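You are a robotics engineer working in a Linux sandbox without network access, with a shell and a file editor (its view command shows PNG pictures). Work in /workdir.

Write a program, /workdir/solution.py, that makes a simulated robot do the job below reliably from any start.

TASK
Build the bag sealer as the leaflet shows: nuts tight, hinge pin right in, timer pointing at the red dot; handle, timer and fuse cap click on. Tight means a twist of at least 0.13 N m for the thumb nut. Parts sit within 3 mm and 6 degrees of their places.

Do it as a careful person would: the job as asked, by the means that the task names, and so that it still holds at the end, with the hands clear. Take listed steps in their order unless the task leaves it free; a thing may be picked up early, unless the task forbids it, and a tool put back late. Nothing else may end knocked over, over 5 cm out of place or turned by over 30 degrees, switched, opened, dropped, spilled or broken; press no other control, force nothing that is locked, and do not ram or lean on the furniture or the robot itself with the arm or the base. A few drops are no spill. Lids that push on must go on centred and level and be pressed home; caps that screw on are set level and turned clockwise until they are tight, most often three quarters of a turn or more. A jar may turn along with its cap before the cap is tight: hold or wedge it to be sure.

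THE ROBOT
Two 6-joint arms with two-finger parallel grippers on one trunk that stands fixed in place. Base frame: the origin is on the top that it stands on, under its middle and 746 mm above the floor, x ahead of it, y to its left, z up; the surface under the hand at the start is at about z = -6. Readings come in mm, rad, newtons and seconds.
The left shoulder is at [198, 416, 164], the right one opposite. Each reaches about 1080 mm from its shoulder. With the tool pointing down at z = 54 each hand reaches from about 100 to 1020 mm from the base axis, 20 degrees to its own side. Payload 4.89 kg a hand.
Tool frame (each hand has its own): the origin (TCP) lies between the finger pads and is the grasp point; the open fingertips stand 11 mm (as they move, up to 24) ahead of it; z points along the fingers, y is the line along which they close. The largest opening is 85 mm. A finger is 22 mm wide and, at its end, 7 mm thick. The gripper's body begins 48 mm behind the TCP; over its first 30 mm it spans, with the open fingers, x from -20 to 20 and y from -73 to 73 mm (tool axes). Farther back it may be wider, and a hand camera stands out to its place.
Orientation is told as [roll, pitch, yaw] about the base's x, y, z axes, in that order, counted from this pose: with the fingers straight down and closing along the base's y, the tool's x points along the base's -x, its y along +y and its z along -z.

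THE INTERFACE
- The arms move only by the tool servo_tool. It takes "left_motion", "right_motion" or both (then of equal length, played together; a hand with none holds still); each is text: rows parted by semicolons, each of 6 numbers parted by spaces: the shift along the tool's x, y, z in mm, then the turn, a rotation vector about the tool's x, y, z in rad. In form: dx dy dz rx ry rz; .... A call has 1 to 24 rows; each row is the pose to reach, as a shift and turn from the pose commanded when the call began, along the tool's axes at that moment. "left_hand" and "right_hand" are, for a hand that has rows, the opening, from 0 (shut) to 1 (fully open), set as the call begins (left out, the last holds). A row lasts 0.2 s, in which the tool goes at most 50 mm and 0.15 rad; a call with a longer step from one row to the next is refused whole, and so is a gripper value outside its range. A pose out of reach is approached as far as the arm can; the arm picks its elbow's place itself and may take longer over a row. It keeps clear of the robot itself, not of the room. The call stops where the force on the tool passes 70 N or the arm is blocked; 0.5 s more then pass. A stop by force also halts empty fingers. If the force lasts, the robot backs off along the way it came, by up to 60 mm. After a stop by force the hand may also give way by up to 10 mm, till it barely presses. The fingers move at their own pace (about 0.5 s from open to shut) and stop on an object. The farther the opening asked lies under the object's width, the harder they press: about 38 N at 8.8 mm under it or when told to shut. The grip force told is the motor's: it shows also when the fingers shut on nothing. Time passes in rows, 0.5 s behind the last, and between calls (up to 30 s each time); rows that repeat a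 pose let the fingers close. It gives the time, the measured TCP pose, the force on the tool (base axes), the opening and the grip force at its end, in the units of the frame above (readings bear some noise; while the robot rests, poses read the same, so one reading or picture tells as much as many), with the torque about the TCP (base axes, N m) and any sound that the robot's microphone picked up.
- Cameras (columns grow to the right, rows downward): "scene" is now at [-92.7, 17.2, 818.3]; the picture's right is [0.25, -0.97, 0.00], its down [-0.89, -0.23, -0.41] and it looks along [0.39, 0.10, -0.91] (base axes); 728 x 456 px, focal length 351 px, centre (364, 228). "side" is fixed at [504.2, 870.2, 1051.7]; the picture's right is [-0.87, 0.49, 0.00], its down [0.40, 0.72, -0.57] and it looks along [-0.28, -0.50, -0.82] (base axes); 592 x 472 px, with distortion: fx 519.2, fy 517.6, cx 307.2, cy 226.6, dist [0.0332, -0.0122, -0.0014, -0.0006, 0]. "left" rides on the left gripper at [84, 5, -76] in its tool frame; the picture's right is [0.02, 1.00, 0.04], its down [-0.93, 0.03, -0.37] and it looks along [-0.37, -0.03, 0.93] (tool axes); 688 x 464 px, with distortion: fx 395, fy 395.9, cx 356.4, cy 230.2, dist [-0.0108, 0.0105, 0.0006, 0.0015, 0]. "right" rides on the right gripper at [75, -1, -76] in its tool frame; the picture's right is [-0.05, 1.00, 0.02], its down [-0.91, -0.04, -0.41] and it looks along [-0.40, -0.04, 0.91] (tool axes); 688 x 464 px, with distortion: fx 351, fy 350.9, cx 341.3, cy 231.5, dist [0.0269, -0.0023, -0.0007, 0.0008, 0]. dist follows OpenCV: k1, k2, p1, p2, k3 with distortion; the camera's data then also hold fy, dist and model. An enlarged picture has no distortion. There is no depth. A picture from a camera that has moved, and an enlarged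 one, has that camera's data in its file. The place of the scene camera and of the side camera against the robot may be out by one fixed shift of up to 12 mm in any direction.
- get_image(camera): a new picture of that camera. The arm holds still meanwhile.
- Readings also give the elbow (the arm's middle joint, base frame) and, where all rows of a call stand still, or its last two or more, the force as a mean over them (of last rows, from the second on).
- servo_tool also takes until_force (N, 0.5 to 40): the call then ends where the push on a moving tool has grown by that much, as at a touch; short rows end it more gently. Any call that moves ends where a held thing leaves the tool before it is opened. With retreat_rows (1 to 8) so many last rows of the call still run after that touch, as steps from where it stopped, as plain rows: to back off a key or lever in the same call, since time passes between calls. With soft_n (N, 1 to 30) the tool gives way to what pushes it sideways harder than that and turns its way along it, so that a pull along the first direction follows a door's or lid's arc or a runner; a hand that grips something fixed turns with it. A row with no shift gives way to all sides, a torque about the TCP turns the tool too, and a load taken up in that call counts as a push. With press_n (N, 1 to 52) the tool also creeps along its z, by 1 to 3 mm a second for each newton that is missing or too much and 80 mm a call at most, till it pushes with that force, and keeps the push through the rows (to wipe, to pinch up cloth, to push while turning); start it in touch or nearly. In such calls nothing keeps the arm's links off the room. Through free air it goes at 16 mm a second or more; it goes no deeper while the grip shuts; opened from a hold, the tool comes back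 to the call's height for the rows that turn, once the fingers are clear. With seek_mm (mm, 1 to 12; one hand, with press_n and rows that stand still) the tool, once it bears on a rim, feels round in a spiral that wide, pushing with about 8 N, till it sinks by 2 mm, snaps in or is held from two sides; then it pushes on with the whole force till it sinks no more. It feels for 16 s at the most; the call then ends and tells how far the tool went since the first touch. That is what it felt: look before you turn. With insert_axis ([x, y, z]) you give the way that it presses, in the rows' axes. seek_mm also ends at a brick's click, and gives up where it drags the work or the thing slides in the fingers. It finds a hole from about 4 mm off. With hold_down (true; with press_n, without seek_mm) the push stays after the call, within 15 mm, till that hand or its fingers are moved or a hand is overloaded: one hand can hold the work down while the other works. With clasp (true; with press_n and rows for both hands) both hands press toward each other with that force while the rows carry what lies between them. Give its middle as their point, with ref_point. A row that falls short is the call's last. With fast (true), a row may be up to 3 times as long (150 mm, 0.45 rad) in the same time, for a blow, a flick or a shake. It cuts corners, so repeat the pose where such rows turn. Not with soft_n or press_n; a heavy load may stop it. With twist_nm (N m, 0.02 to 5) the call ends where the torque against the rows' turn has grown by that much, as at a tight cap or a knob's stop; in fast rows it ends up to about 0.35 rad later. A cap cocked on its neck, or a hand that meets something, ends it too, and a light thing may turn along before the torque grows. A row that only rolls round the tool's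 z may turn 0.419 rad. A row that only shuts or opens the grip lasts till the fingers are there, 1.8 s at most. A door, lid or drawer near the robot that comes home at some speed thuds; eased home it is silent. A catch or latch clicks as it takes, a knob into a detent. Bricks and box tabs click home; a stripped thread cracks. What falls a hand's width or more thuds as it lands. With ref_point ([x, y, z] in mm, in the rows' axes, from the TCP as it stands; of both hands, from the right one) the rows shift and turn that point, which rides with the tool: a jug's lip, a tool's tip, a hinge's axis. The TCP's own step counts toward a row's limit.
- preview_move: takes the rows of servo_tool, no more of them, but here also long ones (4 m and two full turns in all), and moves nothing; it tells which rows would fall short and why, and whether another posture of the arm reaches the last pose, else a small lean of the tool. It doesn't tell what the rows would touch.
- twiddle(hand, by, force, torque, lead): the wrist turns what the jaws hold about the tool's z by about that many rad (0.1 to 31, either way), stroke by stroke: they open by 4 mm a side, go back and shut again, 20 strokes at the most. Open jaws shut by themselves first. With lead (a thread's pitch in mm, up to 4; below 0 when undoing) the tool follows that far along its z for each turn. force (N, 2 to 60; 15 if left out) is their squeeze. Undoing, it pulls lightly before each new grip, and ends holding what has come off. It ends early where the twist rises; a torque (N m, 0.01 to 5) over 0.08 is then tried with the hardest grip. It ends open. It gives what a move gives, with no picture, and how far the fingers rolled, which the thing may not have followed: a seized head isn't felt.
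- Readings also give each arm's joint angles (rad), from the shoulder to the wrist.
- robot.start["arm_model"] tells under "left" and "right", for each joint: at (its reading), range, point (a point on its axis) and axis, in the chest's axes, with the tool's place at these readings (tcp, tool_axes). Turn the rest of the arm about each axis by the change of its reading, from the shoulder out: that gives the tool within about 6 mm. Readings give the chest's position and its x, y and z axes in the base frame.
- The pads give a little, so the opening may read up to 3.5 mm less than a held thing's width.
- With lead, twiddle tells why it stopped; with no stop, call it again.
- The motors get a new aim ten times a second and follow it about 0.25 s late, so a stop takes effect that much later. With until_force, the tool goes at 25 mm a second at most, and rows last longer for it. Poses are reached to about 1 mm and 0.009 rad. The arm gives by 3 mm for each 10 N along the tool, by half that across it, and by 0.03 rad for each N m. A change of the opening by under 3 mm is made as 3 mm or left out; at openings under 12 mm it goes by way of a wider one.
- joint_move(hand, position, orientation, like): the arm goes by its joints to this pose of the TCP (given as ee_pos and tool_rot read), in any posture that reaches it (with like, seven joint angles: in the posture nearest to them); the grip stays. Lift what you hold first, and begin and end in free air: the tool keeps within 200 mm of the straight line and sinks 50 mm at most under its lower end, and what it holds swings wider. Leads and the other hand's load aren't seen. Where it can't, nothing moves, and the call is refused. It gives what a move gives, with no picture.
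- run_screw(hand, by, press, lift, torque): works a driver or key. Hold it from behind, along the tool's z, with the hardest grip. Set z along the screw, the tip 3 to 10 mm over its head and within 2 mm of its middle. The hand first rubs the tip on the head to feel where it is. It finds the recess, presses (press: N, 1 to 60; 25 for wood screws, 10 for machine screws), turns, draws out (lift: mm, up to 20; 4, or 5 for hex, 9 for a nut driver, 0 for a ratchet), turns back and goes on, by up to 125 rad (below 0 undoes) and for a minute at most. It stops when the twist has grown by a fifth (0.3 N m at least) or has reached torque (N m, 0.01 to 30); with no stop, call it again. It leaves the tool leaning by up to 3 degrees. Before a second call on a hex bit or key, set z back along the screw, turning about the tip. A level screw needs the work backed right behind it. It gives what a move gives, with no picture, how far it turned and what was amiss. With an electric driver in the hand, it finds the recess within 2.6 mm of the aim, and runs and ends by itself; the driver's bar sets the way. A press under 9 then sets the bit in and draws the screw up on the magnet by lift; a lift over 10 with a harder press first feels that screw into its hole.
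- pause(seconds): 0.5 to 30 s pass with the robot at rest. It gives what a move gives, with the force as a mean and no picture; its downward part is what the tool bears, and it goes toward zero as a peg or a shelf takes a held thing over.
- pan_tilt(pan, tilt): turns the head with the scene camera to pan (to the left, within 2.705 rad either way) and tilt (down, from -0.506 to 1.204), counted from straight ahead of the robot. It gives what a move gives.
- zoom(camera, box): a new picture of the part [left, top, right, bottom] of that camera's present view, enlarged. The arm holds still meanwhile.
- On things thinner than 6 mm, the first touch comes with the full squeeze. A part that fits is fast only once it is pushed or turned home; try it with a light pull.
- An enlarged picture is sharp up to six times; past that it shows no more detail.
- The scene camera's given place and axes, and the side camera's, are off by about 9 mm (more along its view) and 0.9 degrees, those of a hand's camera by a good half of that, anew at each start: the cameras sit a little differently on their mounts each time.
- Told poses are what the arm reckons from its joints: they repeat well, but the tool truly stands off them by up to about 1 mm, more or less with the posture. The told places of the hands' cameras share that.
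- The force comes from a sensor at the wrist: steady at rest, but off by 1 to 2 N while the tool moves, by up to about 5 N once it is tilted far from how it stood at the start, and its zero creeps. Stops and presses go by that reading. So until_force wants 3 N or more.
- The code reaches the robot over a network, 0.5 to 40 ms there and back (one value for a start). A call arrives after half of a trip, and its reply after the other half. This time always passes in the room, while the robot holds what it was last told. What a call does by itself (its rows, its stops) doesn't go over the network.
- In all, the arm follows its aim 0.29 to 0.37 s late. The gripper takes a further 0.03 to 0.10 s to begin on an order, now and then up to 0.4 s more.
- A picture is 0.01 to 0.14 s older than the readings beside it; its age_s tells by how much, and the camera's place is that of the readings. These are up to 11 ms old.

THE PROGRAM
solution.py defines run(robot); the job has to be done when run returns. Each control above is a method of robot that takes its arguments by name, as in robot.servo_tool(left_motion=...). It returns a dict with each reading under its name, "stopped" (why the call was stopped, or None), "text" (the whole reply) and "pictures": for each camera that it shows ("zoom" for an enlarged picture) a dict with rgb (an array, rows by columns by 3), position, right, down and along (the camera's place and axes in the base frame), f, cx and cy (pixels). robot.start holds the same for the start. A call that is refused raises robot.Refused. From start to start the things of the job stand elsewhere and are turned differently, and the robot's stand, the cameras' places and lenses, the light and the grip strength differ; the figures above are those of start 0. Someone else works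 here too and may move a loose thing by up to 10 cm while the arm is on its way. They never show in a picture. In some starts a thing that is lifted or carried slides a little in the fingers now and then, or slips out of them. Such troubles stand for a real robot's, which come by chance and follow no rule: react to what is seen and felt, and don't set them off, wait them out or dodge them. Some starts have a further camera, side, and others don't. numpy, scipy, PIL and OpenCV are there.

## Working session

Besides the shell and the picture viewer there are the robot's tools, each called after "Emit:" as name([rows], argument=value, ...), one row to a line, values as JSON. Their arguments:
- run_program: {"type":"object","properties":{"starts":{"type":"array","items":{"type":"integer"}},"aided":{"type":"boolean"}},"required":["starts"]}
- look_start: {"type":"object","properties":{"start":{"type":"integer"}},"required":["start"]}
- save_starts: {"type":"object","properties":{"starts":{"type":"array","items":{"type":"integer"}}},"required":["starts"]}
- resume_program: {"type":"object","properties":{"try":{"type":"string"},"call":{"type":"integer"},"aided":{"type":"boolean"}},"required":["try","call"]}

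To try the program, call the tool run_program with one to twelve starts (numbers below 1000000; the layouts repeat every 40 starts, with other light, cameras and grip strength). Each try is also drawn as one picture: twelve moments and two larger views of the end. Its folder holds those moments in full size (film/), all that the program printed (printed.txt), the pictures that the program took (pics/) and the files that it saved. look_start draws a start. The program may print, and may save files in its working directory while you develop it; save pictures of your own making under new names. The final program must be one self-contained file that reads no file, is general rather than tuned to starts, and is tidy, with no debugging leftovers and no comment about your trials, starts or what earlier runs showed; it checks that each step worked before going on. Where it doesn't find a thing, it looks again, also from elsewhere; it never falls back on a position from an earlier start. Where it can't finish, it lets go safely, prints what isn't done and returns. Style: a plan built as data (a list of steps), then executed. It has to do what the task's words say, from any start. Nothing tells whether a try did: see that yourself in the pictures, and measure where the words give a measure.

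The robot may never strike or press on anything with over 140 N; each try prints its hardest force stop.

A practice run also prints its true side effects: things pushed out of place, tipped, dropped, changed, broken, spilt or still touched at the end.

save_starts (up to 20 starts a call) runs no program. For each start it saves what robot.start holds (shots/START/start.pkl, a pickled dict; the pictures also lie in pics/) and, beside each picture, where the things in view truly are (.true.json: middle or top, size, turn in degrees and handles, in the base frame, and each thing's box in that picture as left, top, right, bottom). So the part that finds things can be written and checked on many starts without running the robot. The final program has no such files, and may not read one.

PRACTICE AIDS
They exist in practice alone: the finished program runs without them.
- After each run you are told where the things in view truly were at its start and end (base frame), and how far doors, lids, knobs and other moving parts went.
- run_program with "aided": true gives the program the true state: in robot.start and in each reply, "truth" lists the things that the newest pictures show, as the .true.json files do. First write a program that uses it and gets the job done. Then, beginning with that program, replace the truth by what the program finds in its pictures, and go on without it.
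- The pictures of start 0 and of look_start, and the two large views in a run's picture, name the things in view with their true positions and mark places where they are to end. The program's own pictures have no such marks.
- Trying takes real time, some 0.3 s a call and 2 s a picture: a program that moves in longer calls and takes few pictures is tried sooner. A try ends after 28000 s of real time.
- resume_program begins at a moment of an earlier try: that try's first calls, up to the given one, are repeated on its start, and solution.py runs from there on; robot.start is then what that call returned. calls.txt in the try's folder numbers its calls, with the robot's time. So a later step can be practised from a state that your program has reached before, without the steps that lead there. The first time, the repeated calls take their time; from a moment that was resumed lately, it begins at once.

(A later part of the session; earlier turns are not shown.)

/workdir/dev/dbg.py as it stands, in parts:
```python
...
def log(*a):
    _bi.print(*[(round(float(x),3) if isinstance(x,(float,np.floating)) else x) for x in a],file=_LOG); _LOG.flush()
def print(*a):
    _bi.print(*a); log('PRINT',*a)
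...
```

```bash
cd /workdir/runs; sed -n 1205,1282p 025_start473/log.txt | grep -v "^   pic" | cut -c1-230
```

```text
======= 13 hinge pin t 1661.7 call 829 real 4314
  misfit [ -69.02  -50.44 -336.57] [-90.55  -0.67   0.  ]
  misfit [ -69.02  -50.44 -336.57] [-90.55  -0.67   0.  ]
choice hinge pin 5.378 left 23 (array([-4.83,  1.29, 49.5 ]), array([-0.97,  0.26, -0.  ]))
   #830 t=1669.3 servo hand=60.0 l n=24 p=[459.1,365.3,173.7] r=[-0.366,-0.15,-0.47] F=[0.2,-0.8,-1.3] T=[0.02,0.1,-0.1] gap=60.0/0.1 
   #831 t=1672.0 servo hand=60.0 l n=10 p=[446.3,445.1,118.4] r=[-0.503,-0.014,0.183] F=[0.4,-0.5,-0.9] T=[-0.04,0.13,-0.11] gap=60.0/0.0 
   #833 t=1673.8 servo l n=5 p=[442.2,385.9,87.8] r=[0.004,-0.016,0.185] F=[0.2,-0.3,-0.1] T=[0.02,0.09,-0.07] gap=60.0/0.0 
pick fit 0.844 0.808 0.644 364 [-0.23  0.49 -1.9  -0.22  1.21  0.24] z 15.901 sag 0.0
   #835 t=1674.8 servo hand=23.0 l n=1 p=[443.3,387.0,47.1] r=[0.001,0.005,0.185] F=[0.3,-0.6,-0.4] T=[0.06,0.12,-0.06] gap=23.2/0.1 
   #836 t=1675.9 servo l n=2 p=[443.2,387.0,46.9] r=[0.002,0.007,0.185] F=[0.2,-0.5,-0.3] T=[0.04,0.08,-0.07] gap=23.2/0.0 
   #837 t=1677.0 servo l n=2 p=[443.2,387.0,47.2] r=[0.002,0.007,0.19] F=[0.1,-0.3,0.2] T=[0.02,0.07,-0.08] gap=23.2/0.1 
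   #838 t=1678.5 servo until_force=4.5 l n=4 p=[443.4,387.1,32.4] r=[0.002,0.007,0.19] F=[-0.1,-0.7,0.1] T=[0.09,0.02,-0.08] gap=23.2/0.1 
   #839 t=1680.0 servo hand=4.91 l n=3 p=[443.4,387.1,32.4] r=[0.002,0.007,0.19] F=[0.1,-0.6,-0.1] T=[0.08,0.06,-0.08] gap=14.0/41.3 
   #840 t=1682.1 servo until_force=9 l n=5 p=[443.6,386.9,68.3] r=[0.002,0.007,0.19] F=[-0.4,-1.1,-0.1] T=[0.16,0.0,-0.11] gap=14.0/41.2 
   #841 t=1685.5 servo r n=12 p=[448.1,-458.6,297.2] r=[-0.002,0.0,1.557] F=[0.3,-0.3,-0.2] T=[0.04,0.07,0.0] gap=85.2/0.1 
   #842 t=1691.0 servo l n=24 p=[494.7,-14.0,151.8] r=[0.005,-0.004,1.763] F=[0.2,-1.3,-0.1] T=[0.18,0.09,-0.07] gap=13.5/41.7 
   #843 t=1691.9 servo l n=1 p=[495.0,-13.2,126.9] r=[0.005,-0.004,1.763] F=[-0.4,-0.8,0.7] T=[0.1,-0.03,-0.07] gap=13.5/41.1 
   #844 t=1696.6 servo hand=85.0 r n=19 p=[359.3,-72.5,208.8] r=[0.002,-0.749,0.393] F=[-1.9,-2.6,-0.4] T=[0.34,-0.2,0.15] gap=85.2/0.0 
  body right 0.761 720 [ 0.28  0.05 -0.42  0.03  0.01  0.11]
  poor 0.773 0.238 202
  part 0.773 0.238 202 [-0.3   0.09  0.02 -0.01  2.42  6.86] 0.0
PRINT hinge pin: it has swung in the fingers
   #847 t=1699.7 servo l n=2 p=[500.8,-13.5,124.8] r=[0.002,-0.045,1.886] F=[-0.4,-0.8,-0.4] T=[0.1,0.0,-0.06] gap=13.5/41.2 
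   #848 t=1701.0 servo hand=85.0 r n=2 p=[358.5,-74.1,208.8] r=[0.002,-0.748,0.394] F=[-1.3,-2.0,0.2] T=[0.25,-0.11,0.1] gap=85.2/0.1 
  body right 0.772 718 [ 0.15  0.45 -0.34  0.04  0.01  0.08]
  poor 0.698 0.189 226
  part 0.841 0.411 184 [ 0.02 -0.07 -0.17 -0.03 -0.48 -1.21] 0.0
   #851 t=1704.4 servo l n=4 p=[499.8,-13.3,99.9] r=[0.004,-0.035,1.869] F=[-0.6,-1.2,-0.2] T=[0.16,-0.06,-0.06] gap=13.5/41.0 
  body right 0.754 827 [ 0.36  0.42 -0.42  0.04  0.    0.12]
  part 0.71 0.446 230 [ 0.31  0.03  0.14 -0.18  3.51  6.17] 0.0
PRINT hinge pin: it has swung in the fingers
   #854 t=1710.0 servo l n=22 p=[426.1,552.4,296.9] r=[0.0,0.002,0.7] F=[-0.2,-0.7,-0.6] T=[0.13,0.01,-0.08] gap=13.5/41.1 
   #855 t=1713.2 servo r n=12 p=[447.6,-457.9,297.0] r=[0.001,0.0,-0.445] F=[0.9,0.2,-1.0] T=[0.0,0.13,0.01] gap=85.2/0.1 
   #856 t=1718.5 servo l n=22 p=[505.5,-12.5,122.8] r=[-0.009,-0.092,1.972] F=[-0.8,-1.0,0.2] T=[0.16,-0.08,-0.08] gap=13.5/41.5 
   #857 t=1723.1 servo hand=85.0 r n=18 p=[400.4,-115.9,208.8] r=[-0.004,-0.754,0.79] F=[-1.9,-2.4,0.2] T=[0.29,-0.17,0.03] gap=85.2/0.0 
  body right 0.719 840 [ 0.11  0.66 -0.32  0.04  0.02  0.07]
  poor 0.66 0.337 214
  part 0.66 0.337 214 [ 0.02  0.04  0.11 -0.01  0.88  2.02] 0.0
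   #860 t=1726.4 servo l n=4 p=[506.4,-12.3,96.4] r=[-0.012,-0.112,2.007] F=[-0.3,-0.4,0.2] T=[0.07,-0.02,-0.06] gap=13.5/41.7 
  body right 0.72 911 [ 0.19  0.62 -0.27  0.05  0.01  0.1 ]
  poor 0.74 0.314 210
  part 0.74 0.314 210 [ 0.05 -0.01  0.01 -0.4   0.37 -1.85] 0.0
   #863 t=1729.3 servo l n=2 p=[505.4,-12.3,96.5] r=[-0.016,-0.121,1.981] F=[-0.2,-1.3,0.5] T=[0.18,0.01,-0.1] gap=13.5/40.8 
   #864 t=1732.0 servo until_force=5 l n=20 p=[500.9,3.4,97.0] r=[-0.012,-0.124,1.984] F=[-4.3,-0.8,2.0] T=[0.23,0.04,0.05] gap=14.0/41.6 stopped in row 11 (left hand): the force on the tool changed by as much as was asked; the co
STUCK hinge pin 25.398
   #865 t=1734.3 servo l n=8 p=[501.2,4.1,96.7] r=[-0.012,-0.122,1.986] F=[-4.2,-3.0,1.8] T=[0.17,0.08,0.08] gap=14.0/41.4 
   #866 t=1735.6 servo until_force=5 l n=11 p=[500.4,6.0,97.0] r=[-0.01,-0.122,1.984] F=[-4.5,-0.7,0.9] T=[0.19,0.16,0.05] gap=14.0/40.9 stopped in row 4 (left hand): the force on the tool changed by as much as was asked; the comm
   #867 t=1737.3 servo until_force=9 l n=5 p=[502.5,0.6,96.2] r=[-0.014,-0.12,1.982] F=[-1.8,-1.2,-0.3] T=[0.15,0.01,-0.01] gap=14.0/41.2 
   #868 t=1738.4 servo l n=2 p=[506.6,-14.8,96.4] r=[-0.023,-0.119,1.974] F=[-0.4,-0.6,0.1] T=[0.06,0.02,-0.09] gap=14.0/40.9 
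PRINT hinge pin: it bears 23 mm short of its seat
   #869 t=1743.7 servo l n=22 p=[645.5,255.2,264.0] r=[-0.002,-0.01,-0.054] F=[-0.4,-0.8,0.2] T=[0.11,-0.03,-0.07] gap=14.0/41.4 
   #870 t=1746.4 servo r n=10 p=[562.7,-385.3,277.4] r=[0.003,-0.003,-0.194] F=[0.7,-0.1,0.6] T=[-0.02,0.14,-0.02] gap=85.2/0.1 
handing down [142.29  79.07   3.83] [-0.72  0.7   0.  ]
   #871 t=1753.1 servo l n=24 p=[99.4,109.8,46.3] r=[-0.028,-0.115,-0.562] F=[-0.2,-0.5,0.1] T=[0.08,0.04,-0.08] gap=13.5/40.9 
   #872 t=1756.5 servo until_force=4 l n=18 p=[99.7,109.8,23.0] r=[-0.028,-0.115,-0.562] F=[-0.4,-0.5,0.1] T=[0.05,-0.03,-0.06] gap=13.5/41.5 stopped in row 14 (left hand): the force on the tool changed by as much as was asked; th
   #873 t=1757.4 servo l n=1 p=[99.5,109.6,24.0] r=[-0.028,-0.115,-0.562] F=[-0.1,-0.4,0.2] T=[0.06,0.04,-0.07] gap=13.5/41.0 
   #874 t=1758.9 servo hand=20.0 l n=3 p=[99.5,109.6,23.9] r=[-0.028,-0.115,-0.562] F=[0.1,-0.4,0.1] T=[0.06,0.06,-0.07] gap=20.5/0.1 
   #875 t=1760.2 servo l n=3 p=[96.1,113.3,59.2] r=[-0.028,-0.115,-0.562] F=[-0.3,-0.5,-0.6] T=[0.07,0.0,-0.07] gap=20.5/0.2 
choice hinge pin 10.335 left 23 (array([-4.82,  1.34, 48.  ]), array([-0.96,  0.27, -0.  ]))
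   #876 t=1763.4 servo hand=60.0 l n=8 p=[140.7,128.0,125.8] r=[-0.277,-0.003,-0.776] F=[1.0,-1.3,-1.3] T=[0.14,0.22,-0.15] gap=60.5/0.0 
   #878 t=1764.9 servo l n=4 p=[107.3,114.9,85.0] r=[0.009,-0.005,-0.779] F=[0.2,-0.1,-0.1] T=[0.05,0.1,-0.06] gap=60.5/0.1 
pick fit 0.256 0.286 0.259 360 [ 0.46 -0.25 -8.41  5.8   5.91  1.11] z 5.132 sag 0.0
PRINT hinge pin: it is no longer where it was seen
   #880 t=1770.5 servo l n=24 p=[442.9,460.1,265.7] r=[0.002,-0.002,0.489] F=[-0.6,-0.6,0.6] T=[0.08,-0.03,-0.07] gap=60.5/0.0 
```

```bash
cd /workdir/runs; sed -n 1283,1513p 025_start473/log.txt | grep -v "^   pic\|^   #" | cut -c1-200
```

```text
find_body right 0.56 493
follow body [-0.2  -0.75 -0.4   0.    0.    0.15]
hint hinge pin [-28.14 323.73  12.89]
  rivals [('hing', 0.0, 0.0, 0), ('hing', 0.0, 0.0, 0), ('hing', 0.0, 0.0, 0), ('hing', 0.0, 0.0, 0), ('hing', -0.9, 0.0, 0)]
EXAMINED hinge pin -> hinge pin 0.0 0.0 0 aside
hint hinge pin [-21.72 311.95  12.89]
  rivals [('hing', 0.4, 0.41, 44), ('hing', 0.1, 0.33, 46), ('hing', 0.9, 0.45, 16), ('hing', 0.0, 0.29, 63), ('hing', 0.0, 0.31, 48)]
  rivals [('hing', 0.0, 0.37, 162), ('hing', 0.0, 0.4, 125), ('hing', -0.9, 0.27, 177), ('hing', 0.3, 0.25, 145), ('hing', -0.0, 0.21, 205)]
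EXAMINED hinge pin -> hinge pin 0.373 0.127 162 aside 2.023 low 16.909 up [-1.   -0.    0.03] sag 0.0 shown False 0.47 [0.41, 0.42]
hint hinge pin [-34.69 339.51  -3.11]
  rivals [('hing', 0.0, 0.0, 0), ('hing', 0.0, 0.0, 0), ('hing', 0.0, 0.0, 0), ('hing', 0.0, 0.0, 0), ('hing', -0.9, 0.0, 0)]
EXAMINED hinge pin -> hinge pin 0.0 0.0 0 aside
hint hinge pin [155.75 330.15   4.89]
  rivals [('hing', -0.0, 0.43, 210), ('hing', -1.0, 0.32, 201), ('hing', 1.0, 0.32, 115), ('hing', 0.8, 0.25, 175), ('hing', 1.0, 0.26, 142)]
  rivals [('hing', -1.0, 0.26, 404), ('hing', -0.0, 0.24, 394), ('hing', -1.0, 0.21, 402), ('hing', 0.9, 0.22, 311), ('hing', -0.9, 0.2, 397)]
EXAMINED hinge pin -> hinge pin 0.257 0.217 404 aside 5.577 low 7.554 up [ 0.02  0.03 -1.  ] sag 0.0 shown False 0.47 [0.31, 0.22]
hint hinge pin [122.01  92.83  -3.11]
  rivals [('hing', 0.1, 0.7, 210), ('hing', 0.1, 0.63, 210), ('hing', 0.1, 0.31, 197), ('hing', -0.0, 0.25, 210)]
  rivals [('hing', 0.1, 0.77, 389), ('hing', 0.1, 0.77, 387), ('hing', 1.0, 0.28, 257), ('hing', -0.0, 0.24, 401)]
EXAMINED hinge pin -> hinge pin 0.766 0.686 389 aside 1.269 low -0.322 up [-0.99  0.    0.11] sag 0.0 shown True 0.47 [0.75, 0.79]
  ledge 51.0 4.5 [0.66 0.47 0.  ]
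  ledge 246.0 4.0 [0.   0.   0.29]
  misfit [ -81.22  344.43 -111.79] [-131.92   20.6     0.  ]
  misfit [ -81.22  344.43 -111.79] [-131.92   20.6     0.  ]
choice hinge pin 12.379 left 23 (array([ 5. , -0. , 49.5]), array([ 1., -0., -0.]))
pick fit 0.856 0.81 0.584 363 [ 0.16 -0.04 -0.02  0.37  0.59 -0.06] z 2.348 sag 0.0
  body right 0.721 716 [ 0.2   0.48 -0.32  0.04  0.02  0.06]
  part 0.816 0.485 180 [ 0.06 -0.19 -0.43  0.01  0.94  3.94] 0.0
  body right 0.692 820 [ 0.36  0.46 -0.36  0.04  0.    0.1 ]
  part 0.749 0.431 214 [ 0.12  0.05  0.15 -0.09  3.31  6.15] 0.0
PRINT hinge pin: it has swung in the fingers
  body right 0.716 849 [ 0.05  0.33 -0.3   0.03  0.01  0.11]
  poor 0.728 0.379 196
  part 0.728 0.379 196 [ 0.34 -0.23 -0.13 -0.05  0.78  1.78] 0.0
  body right 0.684 931 [ 0.18  0.37 -0.25  0.02 -0.03  0.05]
  poor 0.738 0.277 206
  part 0.738 0.277 206 [ 0.03  0.16  0.29 -0.4   2.41  1.9 ] 0.0
STUCK hinge pin 27.459
PRINT hinge pin: it bears 24 mm short of its seat
  body right 0.699 840 [-0.    0.71 -0.46  0.03  0.02  0.1 ]
  poor 0.655 0.336 210
  part 0.655 0.336 210 [-0.16 -0.42 -0.93  0.49 -1.9   0.02] 0.0
  body right 0.694 928 [ 0.16  0.75 -0.46  0.03 -0.01  0.1 ]
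  poor 0.754 0.289 208
  part 0.754 0.289 208 [ 0.    0.17  0.28 -0.3   0.57 -0.95] 0.0
STUCK hinge pin 26.764
PRINT hinge pin: it bears 24 mm short of its seat
handing down [162.72 163.9    3.73] [-0.01 -1.    0.  ]
choice hinge pin 5.074 left 23 (array([ 5.  , -0.07, 49.5 ]), array([ 1.  , -0.01, -0.  ]))
pick fit 0.219 0.188 0.142 401 [ 1.45  0.94  1.8   5.17 -0.03 -2.08] z 15.947 sag 0.0
PRINT hinge pin: it is no longer where it was seen
find_body left 0.574 549
follow body [ 0.04 -0.83 -0.36  0.    0.    0.15]
hint hinge pin [148.82 413.96  12.89]
  rivals [('hing', -0.0, 0.46, 172), ('hing', 1.0, 0.38, 133), ('hing', 0.0, 0.34, 176), ('hing', -1.0, 0.24, 199), ('hing', 0.4, 0.23, 164)]
  rivals [('hing', 0.0, 0.27, 304), ('hing', 1.0, 0.26, 289), ('hing', 0.4, 0.23, 351), ('hing', -0.0, 0.22, 373), ('hing', 1.0, 0.21, 300)]
EXAMINED hinge pin -> hinge pin 0.267 0.104 304 aside 1.248 low 22.201 up [-1. -0.  0.] sag 0.0 shown False 0.47 [0.35, 0.16]
hint hinge pin [153.4  340.07  -3.11]
  rivals [('hing', 0.4, 0.3, 185), ('hing', 0.0, 0.26, 210), ('hing', 0.1, 0.25, 202), ('hing', 0.8, 0.24, 171), ('hing', 0.9, 0.22, 141)]
EXAMINED hinge pin -> hinge pin 0.305 0.176 185 aside
hint hinge pin [166.38 140.41  -3.11]
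  rivals [('hing', 0.1, 0.75, 191), ('hing', 1.0, 0.57, 93), ('hing', -1.0, 0.42, 202), ('hing', 0.0, 0.32, 200)]
  rivals [('hing', 0.1, 0.73, 371), ('hing', -1.0, 0.38, 405), ('hing', -0.0, 0.32, 399), ('hing', 1.0, 0.37, 211)]
EXAMINED hinge pin -> hinge pin 0.735 0.617 371 aside 2.515 low 0.343 up [-0.99 -0.    0.14] sag 0.0 shown True 0.47 [0.71, 0.81]
  ledge 15.0 6.0 [0.   0.48 0.48]
  ledge 186.0 4.0 [0.41 0.   0.  ]
  misfit [ -80.04  292.53 -151.6 ] [1.33 7.94 0.  ]
  misfit [ -80.04  292.53 -151.6 ] [1.33 7.94 0.  ]
choice hinge pin 8.191 left 23 (array([ 2.81,  0.  , 48.  ]), array([ 0.97,  0.  , -0.26]))
pick fit 0.694 0.767 0.659 397 [ 0.09  0.36 -0.3   1.38  0.32 -0.03] z 2.574 sag 0.0
  body right 0.721 717 [ 0.18  0.34 -0.18  0.04  0.01  0.1 ]
  body left 0.809 1089 [0.19 0.02 0.14 0.   0.   0.01]
  part 0.816 0.652 472 [-0.08  0.14 -0.61  0.11  0.58 -0.4 ] 0.0
  body right 0.687 821 [ 0.18  0.38 -0.16  0.05 -0.    0.1 ]
  body left 0.779 1026 [-0.34  0.2   0.02  0.    0.   -0.  ]
  part 0.756 0.615 470 [ 0.14  0.03  0.22  0.02  0.04 -0.06] 0.0
SET IN hinge pin short 1.124 height 0.943
  body right 0.775 930 [ 0.58  0.17 -0.24  0.05  0.    0.11]
  body left 0.772 1065 [ 0.14  0.02  0.04  0.    0.   -0.01]
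  part 0.733 0.644 340 [ 0.51 -0.22 -1.32 -0.06  2.63 -0.06] 0.0
  misfit [-0.26 -0.42  0.72] [ 0.05 -2.71  0.  ]
======= 14 arm handle t 2037.7 call 1029 real 4979
```

```bash
cd /workdir; cat src/i_measure.py; grep -n "def frames" -A8 src/f_rig.py; grep -n "hinge pin" -B1 -A3 src/g_bench.py src/d_parts.py; python3 - <<'EOF'
import glob,collections
C=collections.Counter(); T=collections.Counter(); W=collections.defaultdict(set)
for f in sorted(glob.glob('/workdir/runs/02[1245]_*/log.txt')):
    name=None; eyes=[]
    for l in open(f):
        if l.startswith('======='): name=' '.join(l.split()[2:4]); eyes=[]
        elif l.startswith('  body '): eyes.append(l.split()[1])
        elif l.startswith('  part '):
            T[name]+=1
            if len(eyes)<2: C[name]+=1; W[name].add(f.split('/')[3][1:3]+'_'+f.split('/')[3][9:])
            eyes=[]
for n in T: print(n,C[n],T[n],sorted(W[n]))
EOF
```

```text
# ---------------------------------------------------------------- measuring a part

def resting(kind, pose):
    """The pose swung to the nearest in which the part lies square to the table."""
    up = pose[2, :3]
    faces = [EZ, -EZ] + ([unit(up * (1, 1, 0))] if kind.round else [EY, -EY])
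    return swung(pose, apply(pose, kind.shape.middle), pose[:3, :3] @ max(faces, key=lambda face: face @ up), EZ)


def fit_part(kind, pose, views, blinds, reaches=(4, 2, 1, 0.5), sag=0.0, known=True):
    """Fit a part's model to the views. A lean too slight to show on so small a part is taken out.

    A long part that is seen from one side alone keeps its known distance and slope.
    """
    slack, spacing = (np.array([4, 4, 4, 0.15, 0.15, 0]), 1.0) if kind.round else (np.array([4, 4, 4, 0.04, 0.15, 0.15]), 1.5)
    if known and views and not kind.round:
        sides = unit(apply(inverse(pose), [view.eye for view in views]) * (0, 1, 1))
        if np.ptp(sides, axis=0).max() < 0.15:
            facing = np.arange(3) == np.abs(sides[0]).argmax()
            slack *= np.r_[~facing, facing]
    fit = fit_edges(kind.shape, pose, views, slack, reaches, spacing, blinds, pose[:3, :3], sag)
    size = np.ptp(kind.shape.corners, axis=0)
    levers = np.maximum(np.roll(size, 1), np.roll(size, 2)) / 2
    leans = turn_of(inverse(fit.pose) @ resting(kind, fit.pose))
    slight = (levers < 23) & (np.abs(leans) * levers < 1.1)
    if kind.round:
        slight &= np.abs(fit.pose[2, :3]) < 0.5
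    pose = fit.pose @ turned_about(np.eye(4), kind.shape.middle, leans * slight)
    slack[3:] *= ~slight
    return fit_edges(kind.shape, pose, views, slack, (0.8, 0.4, 0.35), spacing, blinds, pose[:3, :3], fit.sag)


def fit_held(kind, poses, tool, views, blinds):
    """Fit a part that is or was in the fingers: at one of these poses, or slid or swung from the first."""
    fit = best_fit([fit_part(kind, pose, views, blinds, sag=sag) for pose in poses for sag in (0, 4, 7)[:1 + 2 * kind.shape.limp]])
    if fit.score < 0.6 or fit.weakest < 0.4:
        log("  poor", fit.score, fit.weakest, fit.count)  # DEV
        starts = [shift(*slide * tool[:3, axis]) @ poses[0] for axis in range(3) for slide in (-12, -6, 6, 12)]
        starts += [turned_about(poses[0], apply(tool, (0, 0, 15)), swing / kind.shape.radius * tool[:3, 1])
                   for swing in (-24, -16, -8, 8, 16, 24)]
        rival = best_fit([fit_part(kind, start, views, blinds, (6, 4, 2, 1, 0.5), fit.sag) for start in starts])
        if rival.count > fit.count / 2 and (merit(rival) > 1.08 * merit(fit) or rival.weakest > fit.weakest + 0.2):
            return rival
    return fit


def backing(kind, fit, views, blinds):
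    """How well the views from one place bear a fit out by themselves."""
    return fit_edges(kind.shape, fit.pose, views, (0.7, 0.7, 0.7, 0.005, 0.005, 0.005), (1, 0.5, 0.35), 1.2, blinds, sag=fit.sag).score


def close_ups(bench, hand, kind, pose, border=6.0):
    """Enlarged pictures of the part: all of it, and the ends of a long one."""
    rig = bench.rig
    views = [rig.look(hand, apply(pose, kind.shape.corners), border)]
    if not kind.round:
        foci = apply(pose, kind.foci)
        views += [rig.look(hand, focus, border + 14 + kind.shape.corners[:, 1].max())
                  for focus in foci[rig.frames(hand, rig.pose(hand), foci)]]
    return views


def with_pointer(kind, pose, views):
    """The knob's pose, turned so that its x axis runs along its red pointer."""
    radius, _, top = kind.shape.corners.max(0)
    cells = plan_grid((-radius, radius), (-radius, radius), 0.2, 1.02 * top)
    cells = cells[norm(cells[..., :2]) < 0.88 * radius]
    points, spread, side = apply(pose, cells), np.zeros((2, 2)), np.zeros(2)
    for view in views:
        colours = np.log(sample(view.tones(1), view.project(points)) + 8)
        redness = colours[:, 0] - colours[:, 1]
        red = cells[(redness > np.median(redness) + 0.45) & view.sees(points, [(kind.shape, pose)]), :2]
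        if len(red) > 150:
            spread, side = spread + len(red) * np.cov(red.T), side + red.sum(0)
    way = np.linalg.eigh(spread)[1][:, 1]
    way *= way @ side
    return pose @ turn(np.arctan2(way[1], way[0]) * EZ) if side.any() else pose


def mouth_shows(kind, pose, view, blinds):
    """Above 0 if the view shows the lower end as the open one, below 0 if as the closed one.

    The open end of the cap is dark inside; that of the knob bears no pointer.
    """
    facing = unit(place_of(pose) - view.eye) @ pose[:3, 2]
    rims = np.array([apply(pose, circle(0, EZ, share * kind.shape.corners[:, 0].max(), 60)[0]) for share in (0.61, 0.87)])
    seen = view.sees(rims, blinds).all(0)
    if facing < 0.1 or seen.mean() < 0.4:
        return 0.0
    inner, outer = np.log(sample(view.tones(1), view.project(rims[:, seen])) + 8)
    if kind.name == "fuse cap":
        return facing * np.clip(np.quantile((outer - inner).mean(1), 0.75) - 0.33, -0.2, 0.2)
    redness = inner[:, 0] - inner[:, 1]
    return facing * (-1 if redness.max() > np.median(redness) + 0.45 else 0.5 * seen.all())


def oriented(kind, pose, views, blinds):
    """The pose, put right in what the outline does not tell: which end is which, and where the knob points."""
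    if kind.name == "pressure arm":
        ends = pose, pose @ turned_about(np.eye(4), kind.shape.middle, PI * EZ)
        signs = arm_shape(signs_only=True).scaled(kind.shape.radius / SHAPES[kind.name].radius)
        fits = [fit_edges(signs, end, views, (0.7, 0.7, 0.7, 0, 0, 0), (1, 0.5, 0.35), 0.6, blinds) for end in ends]
        log("  signs", [(round(float(f.score), 2), f.count) for f in fits])  # DEV
        return ends[1] if fits[1].count > 40 and fits[1].score > 0.35 and merit(fits[1]) > 1.6 * merit(fits[0]) else pose
    if kind.name in ("fuse cap", "timer knob"):
        ends = pose, pose @ turned_about(np.eye(4), kind.shape.middle, PI * EX)
        pose = max(ends, key=lambda end: sum(mouth_shows(kind, end, view, blinds) for view in views))
    return with_pointer(kind, pose, views) if kind.name == "timer knob" else pose
89:    def frames(self, hand, pose, points):
90-        """Which points would be in the picture from this tool pose."""
91-        pixels = self.pixels(hand, pose, points)
92-        return ((pixels > 8) & (pixels < self.lenses[hand].size - 8)).all(1)
93-
94-    def look(self, hand, points=None, border=6.0):
95-        """A picture by the hand's camera, enlarged to the given points and a border round them."""
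96-        lens = self.lenses[hand]
97-        blinds = [(finger_shape(self.gap(side), 0.8), self.pose(side)) for side in HANDS]
src/g_bench.py-91-        ("fuse cap", round_grasps(k, 10.35, 0.5, 22, 13), SPINS, (0,)),
src/g_bench.py:92:        ("hinge pin", round_grasps(k, 7, 38.5, 51, 36, usual=90), SPINS, (0,)),
src/g_bench.py-93-        ("arm handle", round_grasps(k, 17.95, 17, 26.6, 19), SPINS, (0,)),
src/g_bench.py-94-    ]
src/g_bench.py-95-    kinds = {}
--
src/d_parts.py-71-    "fuse cap": Shape().lathe(0, 0, [(10.35, 0.2), (10.35, 22.5)]).ring((0, 0, 0.2), 7.6),
src/d_parts.py:72:    "hinge pin": Shape().lathe(0, 0, [(1.65, 0), (3, 3.1), (3, 38)]).lathe(0, 0, [(7, 38), (7, 51.6)]),
src/d_parts.py-73-    "arm handle": Shape().lathe(0, 0, [(10.95, 0.2), (10.95, 12.3)]).ring((0, 0, 0.2), 4.3)
src/d_parts.py-74-                         .lathe(0, 0, [(10.95, 12.3), (17.95, 16.8), (17.95, 26.8), (13, 31.9)]),
src/d_parts.py-75-}
insulating bar 0 114 []
heating strip 0 114 []
non-stick cover 0 152 []
clamp strip 0 230 []
thumb nut 56 648 ['21_240', '21_310', '21_414', '21_422', '21_423', '21_425', '21_426', '21_427', '21_428', '22_310', '22_436', '22_442', '22_444', '22_445', '22_448', '22_452', '22_457', '22_459', '24_469', '24_470', '25_471', '25_472', '25_473', '25_474', '25_477', '25_478', '25_497']
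ceramic fuse 3 108 ['22_444']
fuse cap 0 135 []
timer knob 0 141 []
pressure arm 0 125 []
hinge pin 11 129 ['25_473']
arm handle 0 132 []
```

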